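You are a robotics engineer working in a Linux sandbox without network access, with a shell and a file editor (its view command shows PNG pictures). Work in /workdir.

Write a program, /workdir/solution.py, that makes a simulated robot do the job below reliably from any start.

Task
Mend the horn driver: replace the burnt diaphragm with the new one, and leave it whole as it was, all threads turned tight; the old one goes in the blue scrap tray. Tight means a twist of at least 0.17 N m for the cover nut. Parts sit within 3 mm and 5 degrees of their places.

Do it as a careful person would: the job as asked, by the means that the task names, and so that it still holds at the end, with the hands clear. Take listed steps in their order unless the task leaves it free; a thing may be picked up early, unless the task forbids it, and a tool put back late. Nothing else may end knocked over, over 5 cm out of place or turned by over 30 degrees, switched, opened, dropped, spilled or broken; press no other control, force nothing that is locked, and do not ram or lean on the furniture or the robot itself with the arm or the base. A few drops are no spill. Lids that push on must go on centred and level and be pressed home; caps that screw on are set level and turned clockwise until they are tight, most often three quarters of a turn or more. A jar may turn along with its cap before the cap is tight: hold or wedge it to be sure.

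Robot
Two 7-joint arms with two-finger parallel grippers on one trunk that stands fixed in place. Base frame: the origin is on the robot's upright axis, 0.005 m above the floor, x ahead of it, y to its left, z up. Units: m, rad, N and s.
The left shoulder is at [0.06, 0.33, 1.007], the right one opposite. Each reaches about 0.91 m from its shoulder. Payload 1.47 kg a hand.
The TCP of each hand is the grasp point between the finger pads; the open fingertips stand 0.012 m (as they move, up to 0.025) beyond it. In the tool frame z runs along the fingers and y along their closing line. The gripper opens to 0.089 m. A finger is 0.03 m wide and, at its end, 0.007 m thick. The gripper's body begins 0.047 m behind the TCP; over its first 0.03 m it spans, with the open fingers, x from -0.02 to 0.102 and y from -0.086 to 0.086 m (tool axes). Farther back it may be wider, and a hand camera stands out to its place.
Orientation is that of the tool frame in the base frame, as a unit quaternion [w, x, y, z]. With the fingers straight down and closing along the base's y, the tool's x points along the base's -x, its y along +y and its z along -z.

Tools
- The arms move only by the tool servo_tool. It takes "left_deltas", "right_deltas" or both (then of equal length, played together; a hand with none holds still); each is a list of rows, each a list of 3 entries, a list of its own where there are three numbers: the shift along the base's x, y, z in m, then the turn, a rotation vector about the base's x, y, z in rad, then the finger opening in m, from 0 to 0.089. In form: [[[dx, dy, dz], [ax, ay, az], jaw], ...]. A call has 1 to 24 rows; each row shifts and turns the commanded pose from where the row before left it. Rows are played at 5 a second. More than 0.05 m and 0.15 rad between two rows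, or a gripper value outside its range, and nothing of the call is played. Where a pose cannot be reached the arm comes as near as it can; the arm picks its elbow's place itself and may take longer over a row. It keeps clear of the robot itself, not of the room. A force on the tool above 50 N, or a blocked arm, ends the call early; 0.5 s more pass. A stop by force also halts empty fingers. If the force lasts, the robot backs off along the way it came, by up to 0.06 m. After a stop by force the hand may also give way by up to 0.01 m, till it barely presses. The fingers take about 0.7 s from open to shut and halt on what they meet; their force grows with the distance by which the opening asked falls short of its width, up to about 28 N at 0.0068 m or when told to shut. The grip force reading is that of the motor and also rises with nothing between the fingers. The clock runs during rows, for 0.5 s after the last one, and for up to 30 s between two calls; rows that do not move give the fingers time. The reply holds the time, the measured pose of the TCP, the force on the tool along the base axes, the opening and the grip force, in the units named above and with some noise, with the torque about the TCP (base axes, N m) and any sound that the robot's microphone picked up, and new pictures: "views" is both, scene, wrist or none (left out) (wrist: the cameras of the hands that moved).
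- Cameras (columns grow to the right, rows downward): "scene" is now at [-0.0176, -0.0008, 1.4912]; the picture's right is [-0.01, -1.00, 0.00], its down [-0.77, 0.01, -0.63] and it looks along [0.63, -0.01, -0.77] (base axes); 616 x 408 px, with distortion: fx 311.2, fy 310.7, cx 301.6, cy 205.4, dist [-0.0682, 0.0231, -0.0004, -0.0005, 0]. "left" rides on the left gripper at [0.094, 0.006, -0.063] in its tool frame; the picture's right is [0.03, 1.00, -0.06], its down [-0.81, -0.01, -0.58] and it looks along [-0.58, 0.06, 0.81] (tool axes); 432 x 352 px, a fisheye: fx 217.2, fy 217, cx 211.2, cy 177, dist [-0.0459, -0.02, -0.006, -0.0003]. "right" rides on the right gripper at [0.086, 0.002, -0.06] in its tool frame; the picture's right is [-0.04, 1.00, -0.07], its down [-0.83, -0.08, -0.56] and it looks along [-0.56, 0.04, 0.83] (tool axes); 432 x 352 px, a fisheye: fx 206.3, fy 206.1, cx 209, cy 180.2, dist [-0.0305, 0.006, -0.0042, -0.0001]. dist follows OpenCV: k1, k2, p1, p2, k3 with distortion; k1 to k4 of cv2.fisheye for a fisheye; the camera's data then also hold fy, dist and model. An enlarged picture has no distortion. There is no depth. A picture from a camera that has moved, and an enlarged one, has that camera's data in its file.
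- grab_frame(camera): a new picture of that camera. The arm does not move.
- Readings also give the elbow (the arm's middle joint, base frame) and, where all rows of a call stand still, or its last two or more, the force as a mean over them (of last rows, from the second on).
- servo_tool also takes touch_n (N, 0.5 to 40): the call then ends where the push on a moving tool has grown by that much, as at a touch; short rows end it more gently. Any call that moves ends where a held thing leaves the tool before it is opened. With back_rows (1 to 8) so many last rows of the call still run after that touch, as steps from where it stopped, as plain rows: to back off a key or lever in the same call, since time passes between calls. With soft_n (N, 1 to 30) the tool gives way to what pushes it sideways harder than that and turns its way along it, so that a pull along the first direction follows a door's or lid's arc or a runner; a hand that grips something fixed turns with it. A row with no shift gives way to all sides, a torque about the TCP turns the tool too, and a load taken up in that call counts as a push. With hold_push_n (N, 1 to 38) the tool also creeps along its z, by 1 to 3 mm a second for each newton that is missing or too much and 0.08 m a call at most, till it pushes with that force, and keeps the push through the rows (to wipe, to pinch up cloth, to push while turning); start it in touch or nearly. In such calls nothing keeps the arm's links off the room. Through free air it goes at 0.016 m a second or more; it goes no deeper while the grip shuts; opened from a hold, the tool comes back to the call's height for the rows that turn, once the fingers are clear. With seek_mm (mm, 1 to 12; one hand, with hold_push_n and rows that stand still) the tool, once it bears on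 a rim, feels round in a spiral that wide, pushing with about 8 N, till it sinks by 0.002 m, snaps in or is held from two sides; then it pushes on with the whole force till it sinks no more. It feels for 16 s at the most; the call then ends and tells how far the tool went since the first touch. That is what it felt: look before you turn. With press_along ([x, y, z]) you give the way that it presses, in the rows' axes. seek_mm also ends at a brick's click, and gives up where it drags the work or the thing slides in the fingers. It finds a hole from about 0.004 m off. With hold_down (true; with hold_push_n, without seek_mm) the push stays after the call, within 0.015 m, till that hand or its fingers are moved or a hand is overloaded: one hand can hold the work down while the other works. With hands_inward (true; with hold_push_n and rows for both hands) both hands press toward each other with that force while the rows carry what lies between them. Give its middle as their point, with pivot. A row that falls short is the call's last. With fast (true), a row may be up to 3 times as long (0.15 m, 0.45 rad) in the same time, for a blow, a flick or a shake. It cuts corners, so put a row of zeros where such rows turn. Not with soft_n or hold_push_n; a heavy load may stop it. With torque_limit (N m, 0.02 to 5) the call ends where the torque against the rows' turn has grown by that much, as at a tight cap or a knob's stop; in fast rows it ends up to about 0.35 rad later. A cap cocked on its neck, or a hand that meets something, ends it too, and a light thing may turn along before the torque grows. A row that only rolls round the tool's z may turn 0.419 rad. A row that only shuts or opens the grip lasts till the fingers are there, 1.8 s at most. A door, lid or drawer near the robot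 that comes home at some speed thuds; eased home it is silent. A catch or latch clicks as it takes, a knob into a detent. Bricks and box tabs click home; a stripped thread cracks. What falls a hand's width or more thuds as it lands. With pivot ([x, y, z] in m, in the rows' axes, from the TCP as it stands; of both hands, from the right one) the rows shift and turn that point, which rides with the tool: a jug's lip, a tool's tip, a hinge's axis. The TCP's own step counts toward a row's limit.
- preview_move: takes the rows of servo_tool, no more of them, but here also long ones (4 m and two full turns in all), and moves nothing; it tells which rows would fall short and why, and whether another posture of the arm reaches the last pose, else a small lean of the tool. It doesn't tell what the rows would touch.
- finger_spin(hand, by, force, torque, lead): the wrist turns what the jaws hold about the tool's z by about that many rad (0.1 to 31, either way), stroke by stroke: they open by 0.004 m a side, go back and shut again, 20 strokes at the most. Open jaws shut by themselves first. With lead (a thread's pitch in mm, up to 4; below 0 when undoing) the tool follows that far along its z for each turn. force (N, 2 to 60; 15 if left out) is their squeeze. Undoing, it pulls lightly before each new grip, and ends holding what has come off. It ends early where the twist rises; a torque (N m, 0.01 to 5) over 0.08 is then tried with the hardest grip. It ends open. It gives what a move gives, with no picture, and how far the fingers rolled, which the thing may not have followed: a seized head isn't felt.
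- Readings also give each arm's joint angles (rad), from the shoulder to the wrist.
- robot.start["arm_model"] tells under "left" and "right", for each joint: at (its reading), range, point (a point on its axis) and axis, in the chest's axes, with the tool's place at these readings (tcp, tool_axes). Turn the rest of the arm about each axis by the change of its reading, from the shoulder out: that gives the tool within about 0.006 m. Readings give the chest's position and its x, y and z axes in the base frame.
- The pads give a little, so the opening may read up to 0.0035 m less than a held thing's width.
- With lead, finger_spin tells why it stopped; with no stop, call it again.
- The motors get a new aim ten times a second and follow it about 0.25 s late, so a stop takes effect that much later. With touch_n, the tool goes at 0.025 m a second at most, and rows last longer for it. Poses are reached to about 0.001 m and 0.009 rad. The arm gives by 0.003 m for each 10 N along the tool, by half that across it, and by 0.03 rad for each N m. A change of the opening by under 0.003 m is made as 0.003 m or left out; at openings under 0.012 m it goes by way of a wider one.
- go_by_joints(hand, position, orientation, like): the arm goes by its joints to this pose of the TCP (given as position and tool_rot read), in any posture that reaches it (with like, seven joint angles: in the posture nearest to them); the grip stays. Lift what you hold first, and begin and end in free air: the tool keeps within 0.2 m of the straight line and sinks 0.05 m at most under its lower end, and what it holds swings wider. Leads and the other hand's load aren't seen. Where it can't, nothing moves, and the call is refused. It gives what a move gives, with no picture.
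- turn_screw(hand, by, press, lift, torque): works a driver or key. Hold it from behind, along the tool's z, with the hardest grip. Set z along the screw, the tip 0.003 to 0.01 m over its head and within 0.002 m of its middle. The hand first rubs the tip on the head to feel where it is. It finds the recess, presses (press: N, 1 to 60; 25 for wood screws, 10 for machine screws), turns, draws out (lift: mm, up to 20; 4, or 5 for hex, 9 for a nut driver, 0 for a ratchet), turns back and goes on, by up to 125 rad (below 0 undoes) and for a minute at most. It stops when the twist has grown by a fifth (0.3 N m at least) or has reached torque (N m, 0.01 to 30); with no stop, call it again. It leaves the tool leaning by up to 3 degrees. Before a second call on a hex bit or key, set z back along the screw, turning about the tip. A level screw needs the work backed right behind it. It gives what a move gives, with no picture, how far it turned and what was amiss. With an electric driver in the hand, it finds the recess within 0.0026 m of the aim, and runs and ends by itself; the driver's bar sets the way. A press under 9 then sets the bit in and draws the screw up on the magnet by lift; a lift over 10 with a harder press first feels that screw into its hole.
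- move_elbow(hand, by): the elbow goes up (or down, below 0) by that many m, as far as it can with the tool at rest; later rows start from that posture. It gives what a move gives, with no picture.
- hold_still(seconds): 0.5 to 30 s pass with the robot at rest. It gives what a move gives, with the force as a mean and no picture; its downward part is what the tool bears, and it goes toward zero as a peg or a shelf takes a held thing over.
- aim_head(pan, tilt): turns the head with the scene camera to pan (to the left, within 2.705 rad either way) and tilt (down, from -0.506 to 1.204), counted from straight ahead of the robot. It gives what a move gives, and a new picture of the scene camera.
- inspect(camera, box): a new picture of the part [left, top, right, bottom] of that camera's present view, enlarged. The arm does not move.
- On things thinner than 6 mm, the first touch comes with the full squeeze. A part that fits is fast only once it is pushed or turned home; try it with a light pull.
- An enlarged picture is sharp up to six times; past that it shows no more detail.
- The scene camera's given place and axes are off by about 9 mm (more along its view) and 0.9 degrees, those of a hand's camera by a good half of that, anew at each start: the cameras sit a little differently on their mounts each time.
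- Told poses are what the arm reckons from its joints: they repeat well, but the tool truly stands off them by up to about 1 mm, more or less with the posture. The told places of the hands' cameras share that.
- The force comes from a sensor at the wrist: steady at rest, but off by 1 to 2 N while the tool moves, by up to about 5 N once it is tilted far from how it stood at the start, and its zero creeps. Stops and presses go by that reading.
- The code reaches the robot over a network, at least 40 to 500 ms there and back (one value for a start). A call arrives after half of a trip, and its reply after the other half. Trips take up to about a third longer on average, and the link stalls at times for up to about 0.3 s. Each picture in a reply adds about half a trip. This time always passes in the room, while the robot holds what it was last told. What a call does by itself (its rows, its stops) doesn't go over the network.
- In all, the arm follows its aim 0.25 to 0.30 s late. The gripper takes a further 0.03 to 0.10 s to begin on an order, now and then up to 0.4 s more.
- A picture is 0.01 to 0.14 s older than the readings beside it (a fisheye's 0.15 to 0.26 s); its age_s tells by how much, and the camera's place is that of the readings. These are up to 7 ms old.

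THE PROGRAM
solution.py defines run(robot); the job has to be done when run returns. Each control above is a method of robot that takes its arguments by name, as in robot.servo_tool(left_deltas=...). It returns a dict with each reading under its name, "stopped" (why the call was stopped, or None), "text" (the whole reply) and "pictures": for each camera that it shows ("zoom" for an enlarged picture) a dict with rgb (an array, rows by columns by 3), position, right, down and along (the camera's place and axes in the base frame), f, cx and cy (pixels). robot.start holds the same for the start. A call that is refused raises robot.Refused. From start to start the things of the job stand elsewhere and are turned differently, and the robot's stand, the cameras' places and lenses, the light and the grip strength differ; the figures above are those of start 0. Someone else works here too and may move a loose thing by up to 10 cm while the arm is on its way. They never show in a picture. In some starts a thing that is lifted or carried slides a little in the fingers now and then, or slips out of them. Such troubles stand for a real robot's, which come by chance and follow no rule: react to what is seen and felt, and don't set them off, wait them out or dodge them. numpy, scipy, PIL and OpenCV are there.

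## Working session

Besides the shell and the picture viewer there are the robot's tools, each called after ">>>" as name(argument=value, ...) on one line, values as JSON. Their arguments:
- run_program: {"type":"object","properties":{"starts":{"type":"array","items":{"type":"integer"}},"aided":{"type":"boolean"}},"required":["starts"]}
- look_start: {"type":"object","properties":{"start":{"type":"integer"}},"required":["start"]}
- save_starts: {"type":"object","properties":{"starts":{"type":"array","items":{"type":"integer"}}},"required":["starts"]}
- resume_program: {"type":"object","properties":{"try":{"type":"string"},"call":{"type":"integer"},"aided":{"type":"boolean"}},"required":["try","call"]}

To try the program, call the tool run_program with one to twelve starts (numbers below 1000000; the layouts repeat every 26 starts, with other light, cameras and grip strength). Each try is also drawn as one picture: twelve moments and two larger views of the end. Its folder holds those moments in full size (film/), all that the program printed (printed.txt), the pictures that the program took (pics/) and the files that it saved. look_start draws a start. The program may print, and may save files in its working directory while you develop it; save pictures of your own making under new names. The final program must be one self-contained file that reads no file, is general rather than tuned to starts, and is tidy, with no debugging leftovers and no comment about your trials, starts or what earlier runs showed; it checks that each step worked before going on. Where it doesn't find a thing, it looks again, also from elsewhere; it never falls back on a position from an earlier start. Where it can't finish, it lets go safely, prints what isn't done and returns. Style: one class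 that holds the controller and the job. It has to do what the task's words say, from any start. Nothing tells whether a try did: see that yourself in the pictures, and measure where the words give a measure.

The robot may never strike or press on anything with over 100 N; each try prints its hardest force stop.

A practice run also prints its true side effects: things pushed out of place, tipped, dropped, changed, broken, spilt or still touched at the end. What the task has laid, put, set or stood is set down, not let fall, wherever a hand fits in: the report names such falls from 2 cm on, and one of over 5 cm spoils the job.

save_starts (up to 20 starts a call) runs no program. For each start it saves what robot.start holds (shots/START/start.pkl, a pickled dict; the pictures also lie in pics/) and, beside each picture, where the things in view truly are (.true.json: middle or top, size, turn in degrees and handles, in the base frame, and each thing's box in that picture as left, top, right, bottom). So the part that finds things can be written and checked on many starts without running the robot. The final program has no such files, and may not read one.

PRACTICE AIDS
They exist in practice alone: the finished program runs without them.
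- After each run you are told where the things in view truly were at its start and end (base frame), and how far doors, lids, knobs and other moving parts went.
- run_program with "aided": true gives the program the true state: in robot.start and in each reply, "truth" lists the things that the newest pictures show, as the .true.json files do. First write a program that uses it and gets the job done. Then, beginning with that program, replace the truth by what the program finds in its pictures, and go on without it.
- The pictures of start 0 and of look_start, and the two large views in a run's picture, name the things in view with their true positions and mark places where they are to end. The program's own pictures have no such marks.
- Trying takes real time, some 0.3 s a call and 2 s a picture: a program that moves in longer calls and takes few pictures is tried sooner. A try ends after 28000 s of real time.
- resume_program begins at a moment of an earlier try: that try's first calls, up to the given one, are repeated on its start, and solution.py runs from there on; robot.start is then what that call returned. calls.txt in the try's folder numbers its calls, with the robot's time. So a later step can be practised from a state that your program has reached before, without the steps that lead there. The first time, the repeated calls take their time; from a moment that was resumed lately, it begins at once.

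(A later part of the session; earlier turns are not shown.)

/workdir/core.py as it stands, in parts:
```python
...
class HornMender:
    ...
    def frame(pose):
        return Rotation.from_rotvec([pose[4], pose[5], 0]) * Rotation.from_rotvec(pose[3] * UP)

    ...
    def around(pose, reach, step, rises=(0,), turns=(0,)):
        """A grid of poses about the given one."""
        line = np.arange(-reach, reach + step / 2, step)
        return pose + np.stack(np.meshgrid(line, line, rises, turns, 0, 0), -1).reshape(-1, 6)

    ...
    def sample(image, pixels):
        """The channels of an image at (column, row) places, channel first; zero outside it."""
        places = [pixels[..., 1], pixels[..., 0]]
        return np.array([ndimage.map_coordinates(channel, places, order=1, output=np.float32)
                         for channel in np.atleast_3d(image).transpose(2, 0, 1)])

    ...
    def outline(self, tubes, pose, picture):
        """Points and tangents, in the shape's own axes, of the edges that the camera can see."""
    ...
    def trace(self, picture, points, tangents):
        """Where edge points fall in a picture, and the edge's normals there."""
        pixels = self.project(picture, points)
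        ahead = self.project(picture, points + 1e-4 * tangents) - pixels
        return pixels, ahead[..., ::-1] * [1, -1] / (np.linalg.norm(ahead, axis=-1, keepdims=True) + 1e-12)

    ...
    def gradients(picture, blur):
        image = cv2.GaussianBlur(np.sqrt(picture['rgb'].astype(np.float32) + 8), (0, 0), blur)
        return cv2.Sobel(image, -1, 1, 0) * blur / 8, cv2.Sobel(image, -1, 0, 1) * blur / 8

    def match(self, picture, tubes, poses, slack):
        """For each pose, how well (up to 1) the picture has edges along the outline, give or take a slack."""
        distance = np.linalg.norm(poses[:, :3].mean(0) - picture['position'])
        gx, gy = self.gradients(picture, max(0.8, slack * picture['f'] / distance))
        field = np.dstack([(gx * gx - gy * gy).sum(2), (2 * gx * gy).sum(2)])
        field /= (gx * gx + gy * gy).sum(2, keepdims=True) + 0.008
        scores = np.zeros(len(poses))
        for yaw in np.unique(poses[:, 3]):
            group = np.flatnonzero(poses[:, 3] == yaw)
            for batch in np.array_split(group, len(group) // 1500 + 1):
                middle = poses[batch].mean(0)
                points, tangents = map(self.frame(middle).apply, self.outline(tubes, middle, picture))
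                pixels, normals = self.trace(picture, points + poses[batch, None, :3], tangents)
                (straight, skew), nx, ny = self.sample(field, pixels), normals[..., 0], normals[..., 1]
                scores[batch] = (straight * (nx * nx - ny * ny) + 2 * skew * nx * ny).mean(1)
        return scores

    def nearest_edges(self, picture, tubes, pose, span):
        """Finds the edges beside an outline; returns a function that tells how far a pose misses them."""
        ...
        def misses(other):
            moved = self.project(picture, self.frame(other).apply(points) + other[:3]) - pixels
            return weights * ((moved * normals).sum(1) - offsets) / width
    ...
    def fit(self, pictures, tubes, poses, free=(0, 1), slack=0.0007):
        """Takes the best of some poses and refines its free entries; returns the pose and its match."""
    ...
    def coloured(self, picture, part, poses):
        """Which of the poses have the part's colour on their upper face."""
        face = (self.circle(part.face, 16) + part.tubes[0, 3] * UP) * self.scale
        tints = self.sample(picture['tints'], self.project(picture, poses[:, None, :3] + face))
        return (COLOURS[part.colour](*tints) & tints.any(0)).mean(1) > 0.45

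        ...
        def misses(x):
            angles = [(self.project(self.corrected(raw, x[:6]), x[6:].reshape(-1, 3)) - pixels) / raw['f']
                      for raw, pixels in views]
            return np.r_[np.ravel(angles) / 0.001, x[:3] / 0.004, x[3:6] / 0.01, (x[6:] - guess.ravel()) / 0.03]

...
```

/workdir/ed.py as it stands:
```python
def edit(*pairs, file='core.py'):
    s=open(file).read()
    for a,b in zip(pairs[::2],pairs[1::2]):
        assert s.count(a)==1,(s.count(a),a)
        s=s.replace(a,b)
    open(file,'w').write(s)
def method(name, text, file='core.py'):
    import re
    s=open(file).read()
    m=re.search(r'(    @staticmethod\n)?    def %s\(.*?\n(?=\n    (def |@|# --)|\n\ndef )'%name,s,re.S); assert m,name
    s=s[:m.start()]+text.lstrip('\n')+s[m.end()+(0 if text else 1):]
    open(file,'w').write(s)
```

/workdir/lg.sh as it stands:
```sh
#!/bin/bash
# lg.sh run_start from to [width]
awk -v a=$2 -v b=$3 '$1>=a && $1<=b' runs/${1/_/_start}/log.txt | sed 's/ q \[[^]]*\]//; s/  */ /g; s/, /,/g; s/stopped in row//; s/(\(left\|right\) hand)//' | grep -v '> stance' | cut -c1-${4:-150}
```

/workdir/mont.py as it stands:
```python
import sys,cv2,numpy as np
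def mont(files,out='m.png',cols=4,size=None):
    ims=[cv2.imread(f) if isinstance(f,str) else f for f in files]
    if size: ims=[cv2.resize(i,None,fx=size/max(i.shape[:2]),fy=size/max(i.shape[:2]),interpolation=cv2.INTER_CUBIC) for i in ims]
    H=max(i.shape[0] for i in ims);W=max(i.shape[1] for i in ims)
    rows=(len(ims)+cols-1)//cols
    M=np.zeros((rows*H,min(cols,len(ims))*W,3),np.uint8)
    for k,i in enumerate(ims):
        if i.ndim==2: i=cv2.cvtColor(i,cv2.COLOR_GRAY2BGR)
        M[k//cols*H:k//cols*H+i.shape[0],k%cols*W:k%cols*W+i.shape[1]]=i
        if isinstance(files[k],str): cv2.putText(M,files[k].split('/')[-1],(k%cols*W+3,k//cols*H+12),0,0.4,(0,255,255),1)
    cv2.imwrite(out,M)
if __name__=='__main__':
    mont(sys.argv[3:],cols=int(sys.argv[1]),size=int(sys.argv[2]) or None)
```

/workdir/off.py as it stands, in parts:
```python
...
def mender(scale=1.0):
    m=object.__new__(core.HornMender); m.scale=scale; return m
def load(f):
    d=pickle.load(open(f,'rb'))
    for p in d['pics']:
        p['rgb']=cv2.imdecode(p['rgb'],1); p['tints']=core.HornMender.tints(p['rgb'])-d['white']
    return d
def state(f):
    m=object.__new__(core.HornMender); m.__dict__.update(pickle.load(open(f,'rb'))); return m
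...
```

```bash
cd /workdir && ./lg.sh 016_10 37 80 130 | grep -v "stance\|w 0.04\|w 0.08\|> \|sight"; ./lg.sh 016_10 526 534 130| grep -v "stance\|w 0.04\|w 0.08\|> \|sight";  ./lg.sh 016_1 37 80 130 | grep -v "stance\|w 0.04\|w 0.08\|> \|sight"
```

```text
 43 80.7 . l 3 {} [0.7108,0.0566,0.8479] F [-1.5,1.5,1.1] M [-0.15,0.18,-0.01] w 0.0331 28.0 
 44 83.0 . l 8 {} [0.7107,0.0565,0.8482] F [-0.2,-0.1,-11.3] M [0.01,-0.09,-0.01] w 0.0331 28.1 
 45 88.5 . l 24 {'touch_n': 15} [0.6485,0.0533,0.8515] F [8.5,1.4,-10.6] M [-0.03,-0.02,-0.01] w 0.0328 28.3 
 46 89.4 . l 1 {'touch_n': 15} [0.6485,0.0533,0.8515] F [8.1,1.8,-10.4] M [-0.09,-0.05,-0.01] w 0.0328 27.8 
 47 92.2 . l 11 {} [0.6488,0.0533,0.8509] F [-3.5,2.9,0.1] M [0.0,0.17,0.03] w 0.0328 27.5 
 52 97.7 fit#26 check_driver magnet (0,1,3) [ 0.6491 0.054 0.754 -0.0304 0. 0. ] score 0.85 err [-0.9 -1. 0. ] tilt 0
 58 107.9 . l 3 {} [0.6492,0.0539,0.8479] F [0.3,0.0,-0.2] M [-0.03,0.08,-0.06] w 0.0319 28.0 
 59 110.2 . l 8 {} [0.6491,0.054,0.848] F [3.3,-1.6,-8.7] M [-0.04,-0.09,-0.06] w 0.0319 27.8 
 60 111.9 . l 5 {'touch_n': 15} [0.6478,0.0546,0.8485] F [10.6,2.0,-9.4] M [-0.1,-0.07,-0.04] w 0.0316 27.5 
 61 114.8 . l 11 {} [0.6481,0.0548,0.8481] F [0.4,0.7,-0.1] M [-0.11,0.12,0.2] w 0.0316 28.1 
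 66 119.7 fit#28 check_driver magnet (0,1,3) [ 0.648 0.055 0.754 -0.0108 0. 0. ] score 0.85 err [-1. 0. 0.] tilt 0
 72 129.7 . l 3 {} [0.6481,0.0548,0.8477] F [0.3,-0.6,-0.2] M [0.04,0.05,-0.03] w 0.0328 28.3 
 73 131.9 . l 8 {} [0.648,0.0547,0.8479] F [3.0,-1.7,-8.9] M [-0.03,-0.13,0.02] w 0.0328 28.3 
 74 133.7 . l 5 {'touch_n': 15} [0.6474,0.0548,0.848] F [9.2,3.0,-9.4] M [-0.11,-0.12,-0.03] w 0.0328 27.4 
 75 136.5 . l 11 {} [0.6476,0.0549,0.8476] F [0.4,0.7,-0.4] M [-0.04,0.09,0.14] w 0.0328 28.0 
 77 139.3 SETBACK slide_driver RuntimeError('the driver does not slide')
 78 140.6 . l 2 {} [0.6474,0.0543,0.8779] F [0.1,0.1,-0.2] M [-0.02,0.0,-0.01] w 0.0505 0.2 
 79 142.1 . l 4 {} [0.6475,0.0547,0.9077] F [0.1,0.1,-0.1] M [-0.02,0.0,0.0] w 0.0505 0.0 
 79 142.1 ===== take off nut 1
 529 1057.8 . l 3 {} [0.6482,0.0545,0.8478] F [2.3,0.6,0.2] M [-0.13,0.17,-0.23] w 0.0319 28.3 
 530 1060.1 . l 8 {} [0.6482,0.0546,0.8478] F [7.2,-1.3,-7.1] M [-0.16,0.09,-0.2] w 0.0319 27.6 
 531 1061.8 . l 24 {'touch_n': 15} [0.6514,0.0523,0.8481] F [5.2,-1.7,-0.2] M [-0.04,0.05,0.03] w 0.0316 27.9  5 : the force on th
 531 1061.8 SETBACK slide_driver RuntimeError(" 5 : the force on the tool changed by as much as was asked; the commanded pose now 
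 40 92.1 . l 3 {} [0.7176,0.341,0.8463] F [-1.0,-0.6,-0.6] M [0.07,0.17,-0.05] w 0.032 27.7 
 41 94.7 . l 8 {} [0.7176,0.3411,0.8463] F [-3.2,-0.9,-9.4] M [0.12,0.08,-0.09] w 0.032 28.1 
 42 97.1 . l 7 {'touch_n': 15} [0.7076,0.3423,0.849] F [9.4,0.4,-13.0] M [0.06,-0.03,-0.01] w 0.032 28.0 
 43 100.0 . l 9 {} [0.7083,0.3424,0.8485] F [-1.4,-0.2,2.1] M [0.07,0.07,0.07] w 0.032 28.1 
 48 106.7 fit#26 check_driver magnet (0,1,3) [ 0.7083 0.3433 0.7524 -0.0073 0. 0. ] score 0.88 err [0.3 0.3 0.4] tilt 0
 48 106.7 ===== take off nut 1
 50 109.4 fit#27 check_driver magnet (0,1,3) [ 0.7082 0.3433 0.7524 -0.0077 0. 0. ] score 0.89 err [0.2 0.3 0.4] tilt 0
 50 109.4 < stroke_yaws ((-2.4816486870756993),(2.5183513129243007))
 51 113.4 . l 9 {} [0.761,0.3425,0.8916] F [0.1,-0.2,0.0] M [0.03,0.01,0.01] w 0.0328 0.0 
 52 115.8 . l 3 {'touch_n': 6} [0.7605,0.343,0.8682] F [0.0,0.1,0.3] M [-0.01,0.0,0.01] w 0.0328 0.0 
 54 118.2 . l 3 {} [0.7605,0.3429,0.8683] F [0.2,0.1,0.1] M [-0.02,0.03,0.01] w 0.0328 0.1 
 55 121.2 . l 10 {'touch_n': 6} [0.7611,0.3429,0.8466] F [0.1,0.2,-0.2] M [-0.03,0.02,0.01] w 0.0328 0.0 
 56 125.8 . l 16 {} [0.761,0.3428,0.8478] F [2.3,0.9,-1.5] M [-0.07,-0.03,0.0] w 0.0213 27.7 
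 57 127.5 . l 3 {} [0.761,0.3428,0.8478] F [4.4,0.9,-5.0] M [-0.06,-0.1,-0.01] w 0.0213 28.2 
 58 132.3 . l 16 {} [0.7607,0.343,0.848] F [-0.4,0.0,-0.1] M [0.0,-0.06,0.01] w 0.0312 0.0 
 59 136.7 . l 16 {} [0.7608,0.343,0.8487] F [0.2,0.0,-4.0] M [-0.03,-0.08,0.02] w 0.0195 27.7 
 60 142.0 . l 16 {} [0.7611,0.343,0.8487] F [-0.1,0.2,-0.1] M [-0.03,-0.01,0.0] w 0.0307 0.1 
 61 146.4 . l 16 {} [0.7608,0.3427,0.8497] F [0.9,0.0,-3.8] M [0.03,-0.03,0.02] w 0.0213 28.1 
 62 151.7 . l 16 {} [0.7609,0.3431,0.8493] F [0.1,0.0,0.0] M [0.01,0.01,0.0] w 0.0312 0.1 
 63 156.1 . l 16 {} [0.7608,0.343,0.8504] F [0.9,-0.2,-4.4] M [0.07,-0.05,0.02] w 0.0208 27.8 
 64 161.4 . l 16 {} [0.761,0.3431,0.8503] F [0.0,0.1,0.2] M [-0.01,0.0,0.0] w 0.0307 0.1 
 65 165.8 . l 16 {} [0.761,0.3428,0.8512] F [0.3,0.3,-3.9] M [0.01,-0.11,0.02] w 0.0195 28.4 
 66 171.1 . l 16 {} [0.761,0.3428,0.851] F [0.0,-0.1,0.0] M [0.01,0.01,0.0] w 0.0307 0.1 
 67 175.5 . l 16 {} [0.7608,0.3429,0.8516] F [0.6,-0.1,-3.8] M [-0.01,-0.04,0.02] w 0.0213 27.6 
 68 180.3 . l 16 {} [0.7613,0.3424,0.8517] F [-0.1,-0.2,0.1] M [0.02,-0.01,-0.01] w 0.0312 0.1 
 69 184.9 . l 16 {} [0.7609,0.3427,0.8526] F [0.8,0.1,-4.2] M [-0.02,-0.03,0.02] w 0.0208 28.4 
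 70 189.8 . l 16 {} [0.761,0.3426,0.8523] F [-0.2,0.1,-0.1] M [-0.01,-0.03,0.0] w 0.0307 0.1 
 71 194.2 . l 16 {} [0.7604,0.3426,0.8559] F [0.0,-0.2,-0.7] M [0.02,0.0,0.0] w 0.0195 28.3 
 72 195.8 . l 3 {} [0.7614,0.3427,0.858] F [0.0,-0.2,-0.4] M [0.02,0.0,0.0] w 0.0195 28.2 
 73 197.9 . l 1 {'touch_n': 14} [0.7611,0.3424,0.8832] F [-0.4,-0.2,-0.5] M [0.03,-0.06,0.0] w 0.0195 27.6 
 73 197.9 < free_place [0.655 0.25 0.7524]
 74 199.1 . l 1 {} [0.7607,0.3432,0.8922] F [-0.1,0.0,0.1] M [-0.01,-0.01,-0.01] w 0.0195 27.8 
 75 205.0 . l 24 {} [0.6924,0.2829,0.8917] F [0.0,0.1,-0.3] M [-0.01,0.0,0.0] w 0.0195 27.9 
 76 209.0 . l 15 {} [0.6556,0.2507,0.892] F [0.1,0.0,-0.3] M [0.01,0.01,-0.01] w 0.0195 28.1 
 77 214.0 . l 3 {'touch_n': 4.0} [0.6553,0.2505,0.7926] F [-0.3,-0.5,-0.1] M [0.08,-0.04,0.0] w 0.0195 27.5 
 78 218.2 . l 20 {'touch_n': 3.0} [0.6558,0.2504,0.7809] F [-0.2,-0.2,0.5] M [0.03,-0.06,0.0] w 0.0195 27.6  16 : the force on the
 78 218.2 < touch_down 0.0002335840640498299
 79 219.8 . l 2 {} [0.6558,0.2504,0.7809] F [-0.5,-0.2,0.2] M [0.02,-0.07,0.0] w 0.0288 0.0 
 80 221.6 . l 4 {} [0.6556,0.2514,0.8111] F [-0.7,-0.3,-0.2] M [0.04,-0.1,-0.01] w 0.0288 0.0 
```

```bash
cd /workdir && ./lg.sh 016_4 158 250 150 | grep -v "stance\|{} " 
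```

```text
 158 416.8 . l 3 {'touch_n': 6} [0.652,0.1037,0.8764] F [-0.1,0.1,0.4] M [0.0,-0.02,-0.01] w 0.0657 0.1 
 159 416.8 fit#41 sight burnt diaphragm (0,1) [ 0.6524 0.1033 0.815 -0.213 0. 0. ] score 0.84 err [0.4 0.3 0. ] tilt 0
 161 422.9 . l 15 {'touch_n': 6} [0.6525,0.1037,0.8387] F [-0.2,0.1,0.5] M [-0.01,-0.03,0.0] w 0.0657 0.1 
 163 427.0 . l 1 {'touch_n': 14} [0.6521,0.1037,0.8647] F [-0.3,-0.1,0.3] M [0.03,-0.06,-0.01] w 0.0536 23.9 
 163 427.0 > put_down left 
 163 427.0 > free_place burnt diaphragm 
 163 427.0 < free_place [ 0.57 -0.15 0.7693]
 166 436.2 . l 3 {'touch_n': 4.0} [0.5701,-0.1492,0.805] F [-0.3,0.0,0.3] M [0.0,-0.05,0.0] w 0.0536 23.4 
 166 436.2 > touch_down left 0.7934
 167 440.5 . l 20 {'touch_n': 3.0} [0.5702,-0.15,0.7934] F [0.0,-0.1,0.4] M [0.0,-0.04,0.0] w 0.0536 23.5  17 : the force on the tool changed by as mu
 167 440.5 < touch_down 8.394679034906538e-06
 170 443.7 fit#42 sight burnt diaphragm (0,1) [ 0.5705 -0.1498 0.7693 -0.213 0. 0. ] score 0.80 err [0.5 0.2 0.3] tilt 0
 170 443.7 > calibrate right 
 177 455.9 fit#43 calibrate burnt diaphragm (0,1,2) [ 0.5694 -0.1677 0.7854 -0.213 0. 0. ] score 0.52 err [ -0.6 -17.7 16.4] tilt 0
 179 459.4 fit#44 calibrate burnt diaphragm (0,1,2) [ 0.5672 -0.1676 0.7861 -0.213 0. 0. ] score 0.69 err [ -2.8 -17.6 17.1] tilt 0
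 182 465.7 fit#45 calibrate burnt diaphragm (0,1,2) [ 0.5829 -0.1466 0.7825 -0.213 0. 0. ] score 0.35 err [12.9 3.4 13.5] tilt 0
 182 465.7 SETBACK calibrate RuntimeError('the burnt diaphragm is not where it was seen')
 182 465.7 > make_safe
 187 473.2 > spot_tray [0.45 0. ] 0.55
 187 473.2 < spot_tray namespace(pose=array([ 0.7082,-0.0966,0.7693,1.4289,0. ,0. ]),size=array([0.1035,0.1063]))
 188 473.2 fit#46 from_head new diaphragm (0,1) [0.5761 0.0202 0.7693 0. 0. 0. ] score 0.89 err [-3.9 -0.8 0.3] tilt 0
 189 473.2 > search burnt diaphragm
 192 481.2 fit#47 search burnt diaphragm (0,1,2) [ 0.5705 -0.1503 0.7718 -0.213 0. 0. ] score 0.66 err [ 0.5 -0.3 2.8] tilt 0
 192 481.2 > examine left burnt diaphragm [ 0.5705 -0.1503 0.7718 -0.213 0. 0. ]
 196 489.3 fit#48 examine burnt diaphragm (0,1,2,4,5) [ 0.5704 -0.1503 0.7699 -0.213 -0.0205 0.1167] score 0.53 err [ 0.4 -0.3 0.9] tilt 0
 196 489.3 < examine [ 0.5704 -0.1503 0.7699 -0.213 -0.0205 0.1167]
 196 489.3 > pick left burnt diaphragm
 198 497.9 . l 5 {'touch_n': 6} [0.5701,-0.1496,0.8111] F [0.3,-0.1,0.5] M [0.02,0.04,-0.01] w 0.066 0.0 
 199 497.9 fit#49 sight burnt diaphragm (0,1) [ 0.5686 -0.1507 0.7699 -0.213 -0.0205 0.1167] score 0.50 err [-1.4 -0.7 0.9] tilt 0
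 202 504.1 . l 8 {'touch_n': 6} [0.5688,-0.1509,0.7936] F [0.2,0.0,0.0] M [0.01,0.02,-0.01] w 0.066 0.1 
 204 507.7 . l 1 {'touch_n': 14} [0.5683,-0.1504,0.8183] F [0.2,-0.1,-0.1] M [0.01,0.03,-0.01] w 0.0533 23.6 
 204 507.7 > put_down left 
 204 507.7 > free_place burnt diaphragm 
 204 507.7 < free_place [ 0.625 -0.02 0.7693]
 207 517.9 . l 3 {'touch_n': 4.0} [0.6253,-0.0198,0.8053] F [0.1,-0.2,-0.1] M [0.04,0.0,-0.01] w 0.0527 23.0 
 207 517.9 > touch_down left 0.7932
 208 521.9 . l 20 {'touch_n': 3.0} [0.6255,-0.0199,0.794] F [0.1,-0.3,0.7] M [0.05,-0.04,-0.01] w 0.0527 23.1  16 : the force on the tool changed by a
 208 521.9 < touch_down 0.0008347720453307783
 211 525.1 fit#50 sight burnt diaphragm (0,1) [ 0.6248 -0.0199 0.7693 1.096 0. 0. ] score 0.81 err [ 0.8 -0.9 0.3] tilt 0
 211 525.1 > calibrate right 
 217 539.2 fit#51 calibrate burnt diaphragm (0,1,2) [ 0.6248 -0.0376 0.7837 1.096 0. 0. ] score 0.70 err [ 0.8 -18.6 14.7] tilt 0
 219 542.2 fit#52 calibrate burnt diaphragm (0,1,2) [ 0.6247 -0.0354 0.7786 1.096 0. 0. ] score 0.84 err [ 0.7 -16.4 9.6] tilt 0
 222 548.7 fit#53 calibrate burnt diaphragm (0,1,2) [ 0.6062 -0.0635 0.773 1.096 0. 0. ] score 0.44 err [-17.8 -44.5 4. ] tilt 0
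 225 555.1 fit#54 calibrate burnt diaphragm (0,1,2) [ 0.6259 -0.0508 0.793 1.096 0. 0. ] score 0.15 err [ 1.9 -31.8 24. ] tilt 0
 225 555.1 SETBACK calibrate RuntimeError('the burnt diaphragm is not where it was seen')
 225 555.1 > make_safe
 230 564.7 > spot_tray [0.45 0. ] 0.55
 230 564.7 < spot_tray namespace(pose=array([ 0.7086,-0.0967,0.7693,1.4289,0. ,0. ]),size=array([0.1035,0.1055]))
 231 564.7 fit#55 from_head new diaphragm (0,1) [0.576 0.0202 0.7693 0. 0. 0. ] score 0.90 err [-4. -0.8 0.3] tilt 0
 232 564.7 > search burnt diaphragm
 235 572.3 fit#56 search burnt diaphragm (0,1,2) [ 0.6265 -0.0198 0.7735 1.096 0. 0. ] score 0.71 err [ 2.5 -0.8 4.5] tilt 0
 235 572.3 > examine left burnt diaphragm [ 0.6265 -0.0198 0.7735 1.096 0. 0. ]
 239 580.5 fit#57 examine burnt diaphragm (0,1,2,4,5) [ 0.6243 -0.019 0.7698 1.096 0.0371 0.149 ] score 0.63 err [ 0.3 -0. 0.8] tilt 0
 239 580.5 < examine [ 0.6243 -0.019 0.7698 1.096 0.0371 0.149 ]
 239 580.5 > pick left burnt diaphragm
 241 589.3 . l 5 {'touch_n': 6} [0.6241,-0.0177,0.8111] F [0.1,0.1,0.0] M [-0.01,0.0,-0.01] w 0.066 0.1 
 242 589.3 fit#58 sight burnt diaphragm (0,1) [ 0.6234 -0.0193 0.7698 1.096 0.0371 0.149 ] score 0.47 err [-0.6 -0.3 0.8] tilt 0
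 246 596.9 . l 8 {'touch_n': 6} [0.6238,-0.0205,0.798] F [0.1,-0.1,0.7] M [0.01,0.02,-0.01] w 0.066 0.1  8 : the force on the tool changed by as much
 246 596.9 SETBACK pick RuntimeError(" 8 : the force on the tool changed by as much as was asked; the commanded pose now lies on the row's line,as far
 246 596.9 > make_safe
```

```bash
cd /workdir && python3 off.py 4 420 016_4:43,44,45,48,51,52,53; ./lg.sh 016_4 318 330 170 | grep -v stance
```

```text
 318 739.0 fit#76 sight burnt diaphragm (0,1) [ 0.6241 -0.0206 0.7701 1.096 -0.0655 0.1051] score 0.55 err [ 0.1 -1.6 1.1] tilt 0
 319 741.2 . l 3 {} [0.6237,-0.0184,0.8117] F [0.4,-0.2,0.0] M [0.04,0.04,-0.01] w 0.066 0.1 
 320 742.8 . l 3 {} [0.624,-0.0201,0.8109] F [0.2,-0.1,0.1] M [0.03,0.02,-0.01] w 0.066 0.0 
 321 745.3 . l 8 {'touch_n': 6} [0.6255,-0.0211,0.798] F [-0.7,-0.2,5.2] M [0.14,-0.18,0.02] w 0.0663 0.7 
 322 747.0 . l 3 {} [0.625,-0.0213,0.7976] F [0.2,-0.6,4.5] M [0.1,-0.12,-0.02] w 0.0521 24.3 
 323 748.9 . l 1 {'touch_n': 14} [0.6241,-0.0205,0.8195] F [-0.2,-0.3,0.0] M [0.06,-0.04,-0.01] w 0.0521 23.9 
 323 748.9 > put_down left 
 323 748.9 > free_place burnt diaphragm 
 323 748.9 < free_place [ 0.565 -0.155 0.7693]
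 324 750.5 . l 3 {} [0.6233,-0.0198,0.9091] F [0.0,-0.5,-0.6] M [0.08,-0.02,-0.01] w 0.0521 23.8 
 325 752.6 . l 6 {} [0.562,-0.151,0.9096] F [0.1,-0.5,0.2] M [0.08,0.01,-0.01] w 0.0521 23.7 
 326 757.5 . l 3 {'touch_n': 4.0} [0.5659,-0.1549,0.809] F [0.2,0.1,0.1] M [0.0,0.0,-0.01] w 0.0412 0.0 
 326 757.5 > touch_down left 0.7968
 327 758.8 . l 19 {'touch_n': 3.0} [0.5668,-0.1555,0.814] F [0.1,-0.1,1.0] M [0.06,0.01,-0.01] w 0.0 12.9  1 : the held thing left the tool; the comman
 327 758.8 SETBACK touch_down RuntimeError('the burnt diaphragm slipped out of the fingers')
 327 758.8 ===== let go
 327 758.8 > make_safe
 328 760.1 . l 2 {} [0.5668,-0.1555,0.8143] F [0.4,-0.1,0.5] M [0.04,0.03,-0.01] w 0.0081 0.1 
 329 761.8 . l 4 {} [0.5674,-0.1556,0.844] F [0.4,0.0,-0.2] M [0.0,0.05,-0.01] w 0.0081 0.1 
 329 761.8 ===== clear the hands
 330 763.1 . l 2 {} [0.5648,-0.1546,0.9076] F [-0.1,-0.2,-0.6] M [0.04,-0.01,-0.01] w 0.0081 0.0 
```

View /workdir/m.png

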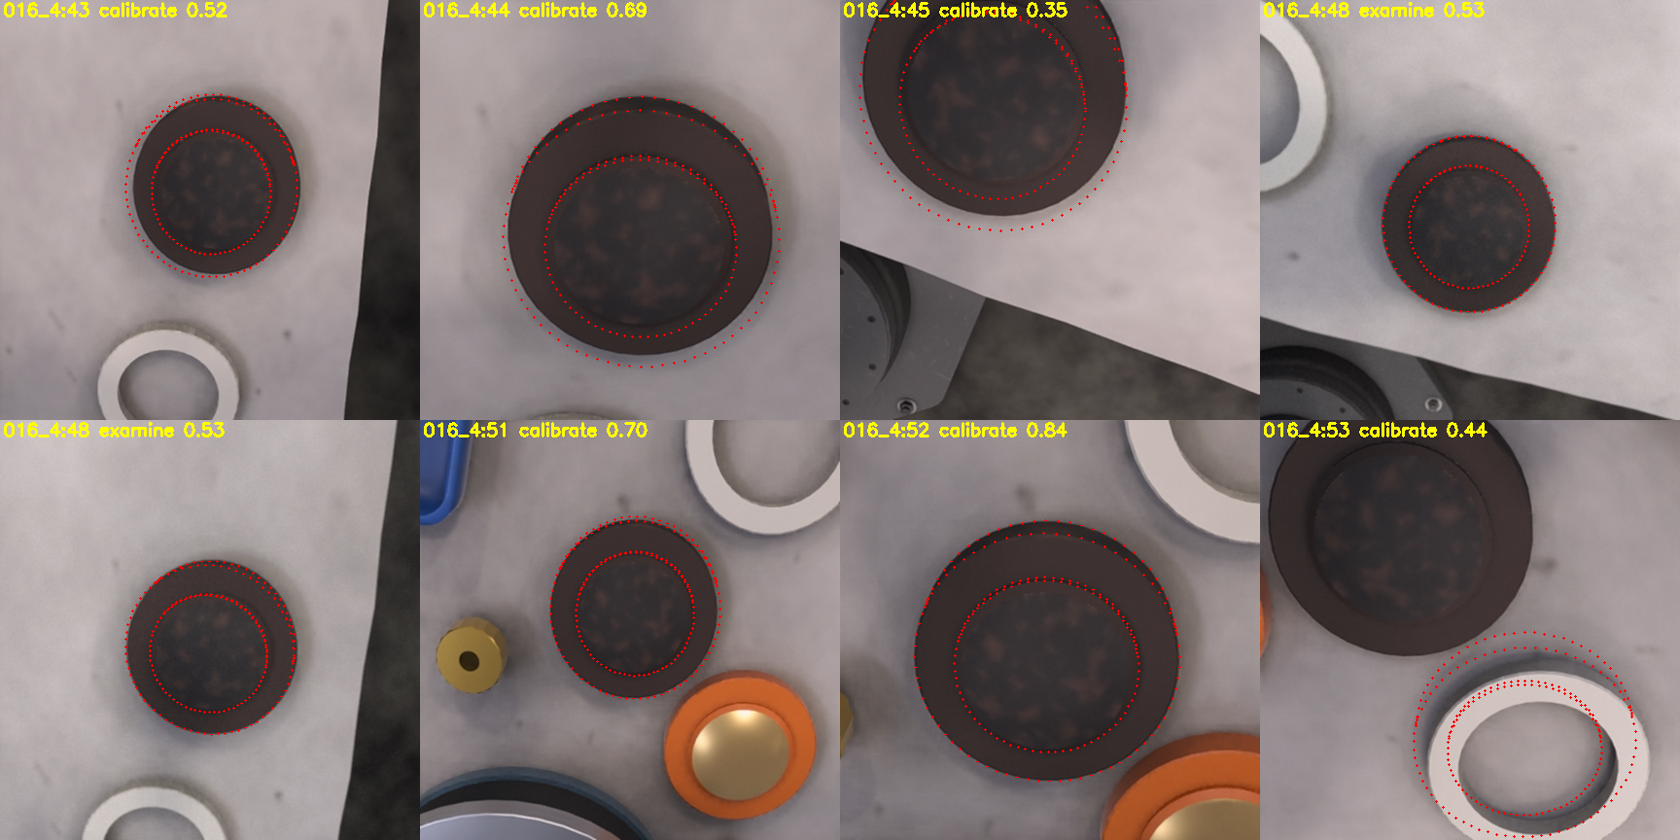

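```bash
cd /workdir && ./lg.sh 013_1 39 46 120; ./lg.sh 016_1 511 516 120| grep -v stance; python3 - <<'EOF'
import off,glob,numpy as np
for r in sorted(glob.glob('runs/016_*'))+['runs/013_start4','runs/013_start0']:
    m=off.state(sorted(glob.glob(r+'/s*.pkl'))[-1])
    print(r,[(h.fix*[1e3,1e3,1e3,57,57,57]).round(1).tolist() for h in m.hands])
EOF
```

```text
 39 86.5 . l 3 {} [0.7171,0.3417,0.8709] F [0.2,-0.4,-0.2] M [0.06,0.04,0.0] w 0.0447 0.0 
 40 89.7 . l 11 {'touch_n': 6} [0.718,0.3409,0.8465] F [-0.1,-0.4,0.1] M [0.06,-0.01,0.01] w 0.0447 0.1 
 41 91.8 . l 3 {} [0.7181,0.3413,0.8466] F [-0.3,-0.5,0.0] M [0.16,-0.02,-0.03] w 0.0335 28.1 
 42 94.2 . l 7 {'touch_n': 30} [0.7097,0.3419,0.8484] F [14.8,-0.2,-0.1] M [0.03,-0.3,0.0] w 0.0335 28.1 
 43 96.0 . l 4 {'touch_n': 30} [0.7045,0.3419,0.8495] F [14.9,0.3,-1.6] M [0.08,-0.27,0.0] w 0.0335 27.8 
 44 97.6 . l 3 {'touch_n': 30} [0.7043,0.3418,0.8495] F [15.4,1.3,-2.6] M [0.03,-0.25,0.02] w 0.0335 27.3 
 45 98.8 . l 1 {} [0.7047,0.3419,0.8497] F [-3.0,-0.4,4.7] M [0.06,0.04,0.06] w 0.0335 27.8 
 46 100.9 . l 2 {} [0.7047,0.3419,0.8497] F [0.5,-0.8,0.2] M [0.12,0.09,0.0] w 0.0432 0.0 
 511 1249.0 . l 3 {} [0.7086,0.3426,0.8707] F [-0.1,-0.8,-0.6] M [0.11,-0.02,-0.01] w 0.0452 0.1 
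 512 1252.0 . l 10 {'touch_n': 6} [0.7091,0.3427,0.8466] F [0.1,-0.3,-0.5] M [0.04,0.02,-0.01] w 0.0452 0.2 
 513 1253.8 . l 3 {} [0.7091,0.3427,0.8468] F [0.8,-0.4,-0.7] M [0.07,0.0,0.01] w 0.0328 27.6 
 514 1256.5 . l 8 {} [0.7091,0.3426,0.8468] F [4.4,-0.4,-9.2] M [0.05,0.05,0.17] w 0.0328 27.3 
 515 1258.5 . l 6 {'touch_n': 15} [0.7118,0.3452,0.8474] F [1.8,1.1,-0.7] M [0.1,-0.08,0.09] w 0.032 27.9  5 : the force
 515 1258.5 SETBACK slide_driver RuntimeError(" 5 : the force on the tool changed by as much as was asked; the commanded
 515 1258.5 > make_safe
 516 1260.1 . l 2 {} [0.7106,0.3441,0.8474] F [-0.2,-0.6,-0.7] M [0.08,-0.04,-0.02] w 0.0408 0.0 
runs/016_start1 [[8.2, -3.0, 11.9, 0.8, 0.0, -0.3], [0.0, 0.0, 0.0, 0.0, 0.0, 0.0]]
runs/016_start10 [[-0.1, -3.9, 3.1, -0.0, -0.2, -0.3], [-0.7, -0.7, 8.3, 0.1, 0.3, 0.1]]
runs/016_start11 [[-1.7, -1.2, -3.1, -0.3, 0.2, 0.3], [-2.9, -4.3, 9.0, 0.3, -0.2, 1.8]]
runs/016_start12 [[5.9, 3.7, -4.4, -0.4, 0.1, -0.7], [0.0, 0.0, 0.0, 0.0, 0.0, 0.0]]
runs/016_start3 [[-1.4, 0.5, 7.0, 0.3, -0.3, -0.1], [0.0, 0.0, 0.0, 0.0, 0.0, 0.0]]
runs/016_start4 [[1.9, 1.2, 2.0, -0.3, -0.2, 0.3], [0.0, 0.0, 0.0, 0.0, 0.0, 0.0]]
runs/013_start4 [[3.1, 0.9, 1.8, -0.1, 0.2, -0.3], [1.1, 6.0, 3.9, 1.3, 0.6, 0.1]]
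runs/013_start0 [[1.0, -1.4, 7.1, -0.5, 0.2, 0.6], [0.0, 0.0, 0.0, 0.0, 0.0, 0.0]]
```

```bash
cd /workdir && nproc && cat > fb.py <<'EOF'
import os; os.environ['OMP_NUM_THREADS']='1'; os.environ['OPENBLAS_NUM_THREADS']='1'
from off import *
import multiprocessing as mp, time
cv2.setNumThreads(1)
H=core.HornMender
class B(H):
    def match(self, picture, tubes, poses, slack):
        if len(poses)==1: return H.match(self,picture,tubes,poses,slack)
        distance = np.linalg.norm(poses[:, :3].mean(0) - picture['position'])
        blur=max(0.8, slack * picture['f'] / distance)
        gx, gy = self.gradients(picture, blur)
        field = np.dstack([(gx * gx - gy * gy).sum(2), (2 * gx * gy).sum(2)])
        field /= core.ndimage.maximum_filter((gx * gx + gy * gy).sum(2), 2*int(self.k*blur)+1)[...,None] + 0.008
        scores = np.zeros(len(poses))
        for yaw in np.unique(poses[:, 3]):
            group = np.flatnonzero(poses[:, 3] == yaw)
            for batch in np.array_split(group, len(group) // 1500 + 1):
                middle = poses[batch].mean(0)
                points, tangents = map(self.frame(middle).apply, self.outline(tubes, middle, picture))
                pixels, normals = self.trace(picture, points + poses[batch, None, :3], tangents)
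                (straight, skew), nx, ny = self.sample(field, pixels), normals[..., 0], normals[..., 1]
                scores[batch] = (straight * (nx * nx - ny * ny) + 2 * skew * nx * ny).mean(1)
        return scores
class B1(B): k=1
class B2(B): k=2
base=state('runs/016_start4/s0002.pkl')
def one(f):
    d=pickle.load(open(f,'rb'))
    if d['who'] not in('calibrate','sight','examine') or 3 in d['free'] or (d['who']=='calibrate' and 'nut' in d['part']) or d['score']<0.45: return []
    d=load(f); rng=np.random.default_rng(abs(hash(f[5:]))%1000); out=[]
    part=[p for p in base.parts if p.name==d['part']][0]; part.mounted=True
    for k in range(3 if 'dia' in d['part'] else 1):
        g=d['pose'].copy(); g[4:]=0; g[:3]+=rng.uniform(-0.006,0.006,3); row=[]
        for C in (H,B1,B2):
            m=object.__new__(C); m.__dict__.update(base.__dict__); m.scale=d['scale']
            P=m.around(g,0.026,0.002,np.arange(-0.024,0.025,0.008)); P=P[m.coloured(d['pics'][-1],part,P)]
            row.append(m.fit(d['pics'],part.tubes,P,(0,1,2),0.0014)[1] if len(P) else 0)
        out.append((f,d['who'],d['part'][:3],row))
    return out
if __name__=='__main__':
    R=sum(mp.Pool().map(one,sorted(glob.glob('runs/01[36]_start*/f*.pkl'))),[])
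    for key in sorted({r[1:3] for r in R}):
        S=np.array([r[3] for r in R if r[1:3]==key]); print(key,len(S),'bad',(S<S.max(1,keepdims=True)-0.08).sum(0),'mean',S.mean(0).round(2),'min',S.min(0).round(2))
EOF
time python3 fb.py
```

```text
2
('calibrate', 'bur') 90 bad [23  1  1] mean [0.69 0.74 0.74] min [0.35 0.45 0.47]
('calibrate', 'cov') 60 bad [0 1 3] mean [0.7  0.69 0.69] min [0.64 0.53 0.51]
('calibrate', 'new') 15 bad [ 8  0 10] mean [0.77 0.93 0.73] min [0.61 0.9  0.61]
('examine', 'bur') 18 bad [3 2 0] mean [0.58 0.59 0.61] min [0.37 0.33 0.37]
('examine', 'cov') 7 bad [1 0 0] mean [0.5  0.51 0.51] min [0.44 0.44 0.44]
('examine', 'nut') 2 bad [0 0 0] mean [0.87 0.87 0.87] min [0.84 0.84 0.84]
('sight', 'bur') 111 bad [30  2  2] mean [0.77 0.83 0.83] min [0.28 0.52 0.52]
('sight', 'cov') 67 bad [0 9 7] mean [0.66 0.63 0.64] min [0.31 0.3  0.32]
('sight', 'new') 51 bad [ 3  9 11] mean [0.89 0.85 0.84] min [0.51 0.53 0.53]
('sight', 'nut') 88 bad [0 0 0] mean [0.92 0.92 0.92] min [0.81 0.81 0.81]
('sight', 'spa') 32 bad [1 1 1] mean [0.92 0.91 0.91] min [0.7  0.62 0.46]
real	2m49.322s
user	4m31.771s
sys	0m20.604s
```

```bash
cd /workdir && python3 - <<'EOF'
from ed import *
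edit("class B1(B): k=1\nclass B2(B): k=2\n","""class M:
    def fit(self, pictures, tubes, poses, free=(0, 1), slack=0.0007):
        scores=sum(self.match(picture, tubes, poses, slack) for picture in pictures); R=[]
        for _ in range(4):
            p=poses[scores.argmax()]; scores[np.linalg.norm(poses[:,:3]-p[:3],axis=1)<3*slack]=-9
            R.append(H.fit(self,pictures,tubes,p[None],free,slack))
        return max(R,key=lambda r:r[1])
class B1(M,B): k=1
class B2(M,H): pass
class B0(B):
    k=1
    def fit(self, pictures, tubes, poses, free=(0, 1), slack=0.0007):
        p=poses[sum(self.match(picture, tubes, poses, slack) for picture in pictures).argmax()]
        ray=pictures[0]['position']-p[:3]; ray=np.r_[ray/ray[2],0,0,0]
        P=np.vstack([self.around(p+ray*z,0.003,0.0006) for z in np.arange(-0.012,0.0121,0.002)])
        return H.fit(self,pictures,tubes,P,free,0.0004)
""","(H,B1,B2)","(B0,B1,B2)",file='fb.py')
EOF
time python3 fb.py
```

```text
('calibrate', 'bur') 90 bad [0 0 3] mean [0.75 0.75 0.74] min [0.51 0.49 0.45]
('calibrate', 'cov') 60 bad [0 0 0] mean [0.7 0.7 0.7] min [0.64 0.64 0.64]
('calibrate', 'new') 15 bad [0 1 0] mean [0.93 0.92 0.92] min [0.9  0.78 0.85]
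('examine', 'bur') 18 bad [0 1 2] mean [0.63 0.63 0.61] min [0.57 0.5  0.5 ]
('examine', 'cov') 7 bad [0 0 0] mean [0.52 0.52 0.51] min [0.46 0.46 0.46]
('examine', 'nut') 2 bad [0 0 0] mean [0.87 0.87 0.87] min [0.84 0.84 0.84]
('sight', 'bur') 111 bad [0 1 7] mean [0.84 0.84 0.83] min [0.75 0.67 0.5 ]
('sight', 'cov') 67 bad [0 5 0] mean [0.67 0.65 0.66] min [0.43 0.33 0.36]
('sight', 'new') 51 bad [0 2 0] mean [0.93 0.92 0.93] min [0.88 0.71 0.88]
('sight', 'nut') 88 bad [0 0 0] mean [0.92 0.92 0.92] min [0.81 0.82 0.82]
('sight', 'spa') 32 bad [0 0 0] mean [0.93 0.93 0.93] min [0.79 0.79 0.79]
real	5m20.929s
user	8m18.466s
sys	0m46.770s
```

```bash
cd /workdir && cat > p5.py <<'EOF'
from ed import *
edit('''        gx, gy = self.gradients(picture, max(0.8, slack * picture['f'] / distance))
''','''        blur = max(0.8, slack * picture['f'] / distance)
        gx, gy = self.gradients(picture, blur)
''',
'''        field /= (gx * gx + gy * gy).sum(2, keepdims=True) + 0.008
''','''        field /= ndimage.maximum_filter((gx * gx + gy * gy).sum(2), 2 * int(blur) + 1)[..., None] + 0.008
''')
method('fit','''
    def best_match(self, pictures, tubes, poses, slack):
        return poses[np.argmax(sum(self.match(picture, tubes, poses, slack) for picture in pictures))]

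    def fit(self, pictures, tubes, poses, free=(0, 1), slack=0.0007):
        """Takes the best of some poses and refines its free entries; returns the pose and its match."""
        pose = self.best_match(pictures, tubes, poses, slack)
        ray = np.r_[sum(picture['position'] - pose[:3] for picture in pictures), 0, 0, 0]
        rises = np.arange(-0.012, 0.013, 0.002) if 2 in free else [0]
        poses = np.vstack([self.around(pose + rise * ray / ray[2], 0.003, 0.0006) for rise in rises])
        pose = self.best_match(pictures, tubes, poses, 0.0004)
        basis = np.eye(6)[list(free)] * [1, 1, 1, 30, 30, 30] * 0.001
        for span in (0.002, 0.0012, 0.0008, 0.0006):
            edges = [self.nearest_edges(picture, tubes, pose, span) for picture in pictures]
            change = least_squares(lambda x: np.hstack([0.01 * x] + [misses(pose + x @ basis) for misses in edges]),
                                   np.zeros(len(basis)), loss='cauchy', f_scale=0.2).x
            pose = pose + change @ basis
        return pose, min(self.match(picture, tubes, pose[None], 0.0003)[0] for picture in pictures)
''')
EOF
python3 p5.py; cat > fb2.py <<'EOF'
import os; os.environ['OMP_NUM_THREADS']='1'; os.environ['OPENBLAS_NUM_THREADS']='1'
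from off import *
import multiprocessing as mp
cv2.setNumThreads(1)
def one(f):
    d=load(f); m=mender(d['scale']); sc=lambda p:min(m.match(q,d['tubes'],p[None],0.0003)[0] for q in d['pics'])
    g=d['pose']+np.r_[0.018,0.008,0,0,0,0]
    return (d['who'],d['part'][:3],d['score'],sc(d['pose']),m.fit(d['pics'],d['tubes'],m.around(g,0.006,0.001),(0,1))[1])
if __name__=='__main__':
    R=mp.Pool().map(one,sorted(glob.glob('runs/%s_start*/f*.pkl'%sys.argv[1])))
    for key in sorted({r[:2] for r in R}):
        S=np.array([r[2:] for r in R if r[:2]==key]); print(key,len(S),'mean',S.mean(0).round(2),'min',S.min(0)[:2].round(2),'wrong max %.2f'%S[:,2].max())
EOF
time python3 fb2.py 016
```

```text
('calibrate', 'bur') 20 mean [0.57 0.46 0.17] min [0.08 0.06] wrong max 0.27
('calibrate', 'cov') 30 mean [0.7  0.7  0.08] min [0.64 0.64] wrong max 0.14
('calibrate', 'new') 5 mean [0.7  0.5  0.21] min [0.62 0.39] wrong max 0.27
('calibrate', 'nut') 90 mean [0.87 0.87 0.16] min [0.76 0.76] wrong max 0.47
('check_driver', 'mag') 108 mean [0.81 0.81 0.07] min [0.7 0.7] wrong max 0.15
('check_scrapped', 'bur') 3 mean [0.6  0.6  0.22] min [0.29 0.29] wrong max 0.29
('check_seated', 'cov') 10 mean [0.72 0.72 0.1 ] min [0.67 0.67] wrong max 0.12
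('check_seated', 'new') 5 mean [0.93 0.76 0.21] min [0.92 0.72] wrong max 0.26
('check_seated', 'spa') 5 mean [0.95 0.72 0.2 ] min [0.93 0.67] wrong max 0.24
('examine', 'bur') 6 mean [0.58 0.58 0.17] min [0.53 0.53] wrong max 0.18
('fasten', 'nut') 15 mean [0.93 0.7  0.12] min [0.85 0.65] wrong max 0.16
('from_head', 'mag') 12 mean [0.6  0.6  0.23] min [0.27 0.27] wrong max 0.63
('from_head', 'new') 11 mean [0.88 0.88 0.69] min [0.8 0.8] wrong max 0.84
('search', 'bur') 6 mean [0.71 0.71 0.43] min [0.66 0.66] wrong max 0.50
('sight', 'bur') 22 mean [0.75 0.54 0.17] min [0.47 0.26] wrong max 0.30
('sight', 'cov') 54 mean [0.7  0.7  0.09] min [0.61 0.61] wrong max 0.18
('sight', 'new') 11 mean [0.89 0.67 0.2 ] min [0.65 0.4 ] wrong max 0.24
('sight', 'nut') 51 mean [0.92 0.7  0.11] min [0.82 0.63] wrong max 0.19
('sight', 'spa') 17 mean [0.93 0.71 0.22] min [0.83 0.64] wrong max 0.27
('sight_held', 'cov') 15 mean [0.8  0.8  0.11] min [0.77 0.77] wrong max 0.14
('sight_held', 'new') 10 mean [0.84 0.66 0.13] min [0.82 0.55] wrong max 0.19
('sight_held', 'nut') 27 mean [0.88 0.68 0.11] min [0.69 0.56] wrong max 0.17
('sight_held', 'spa') 10 mean [0.84 0.64 0.14] min [0.81 0.58] wrong max 0.20
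real	0m28.681s
user	0m51.466s
sys	0m5.028s
```

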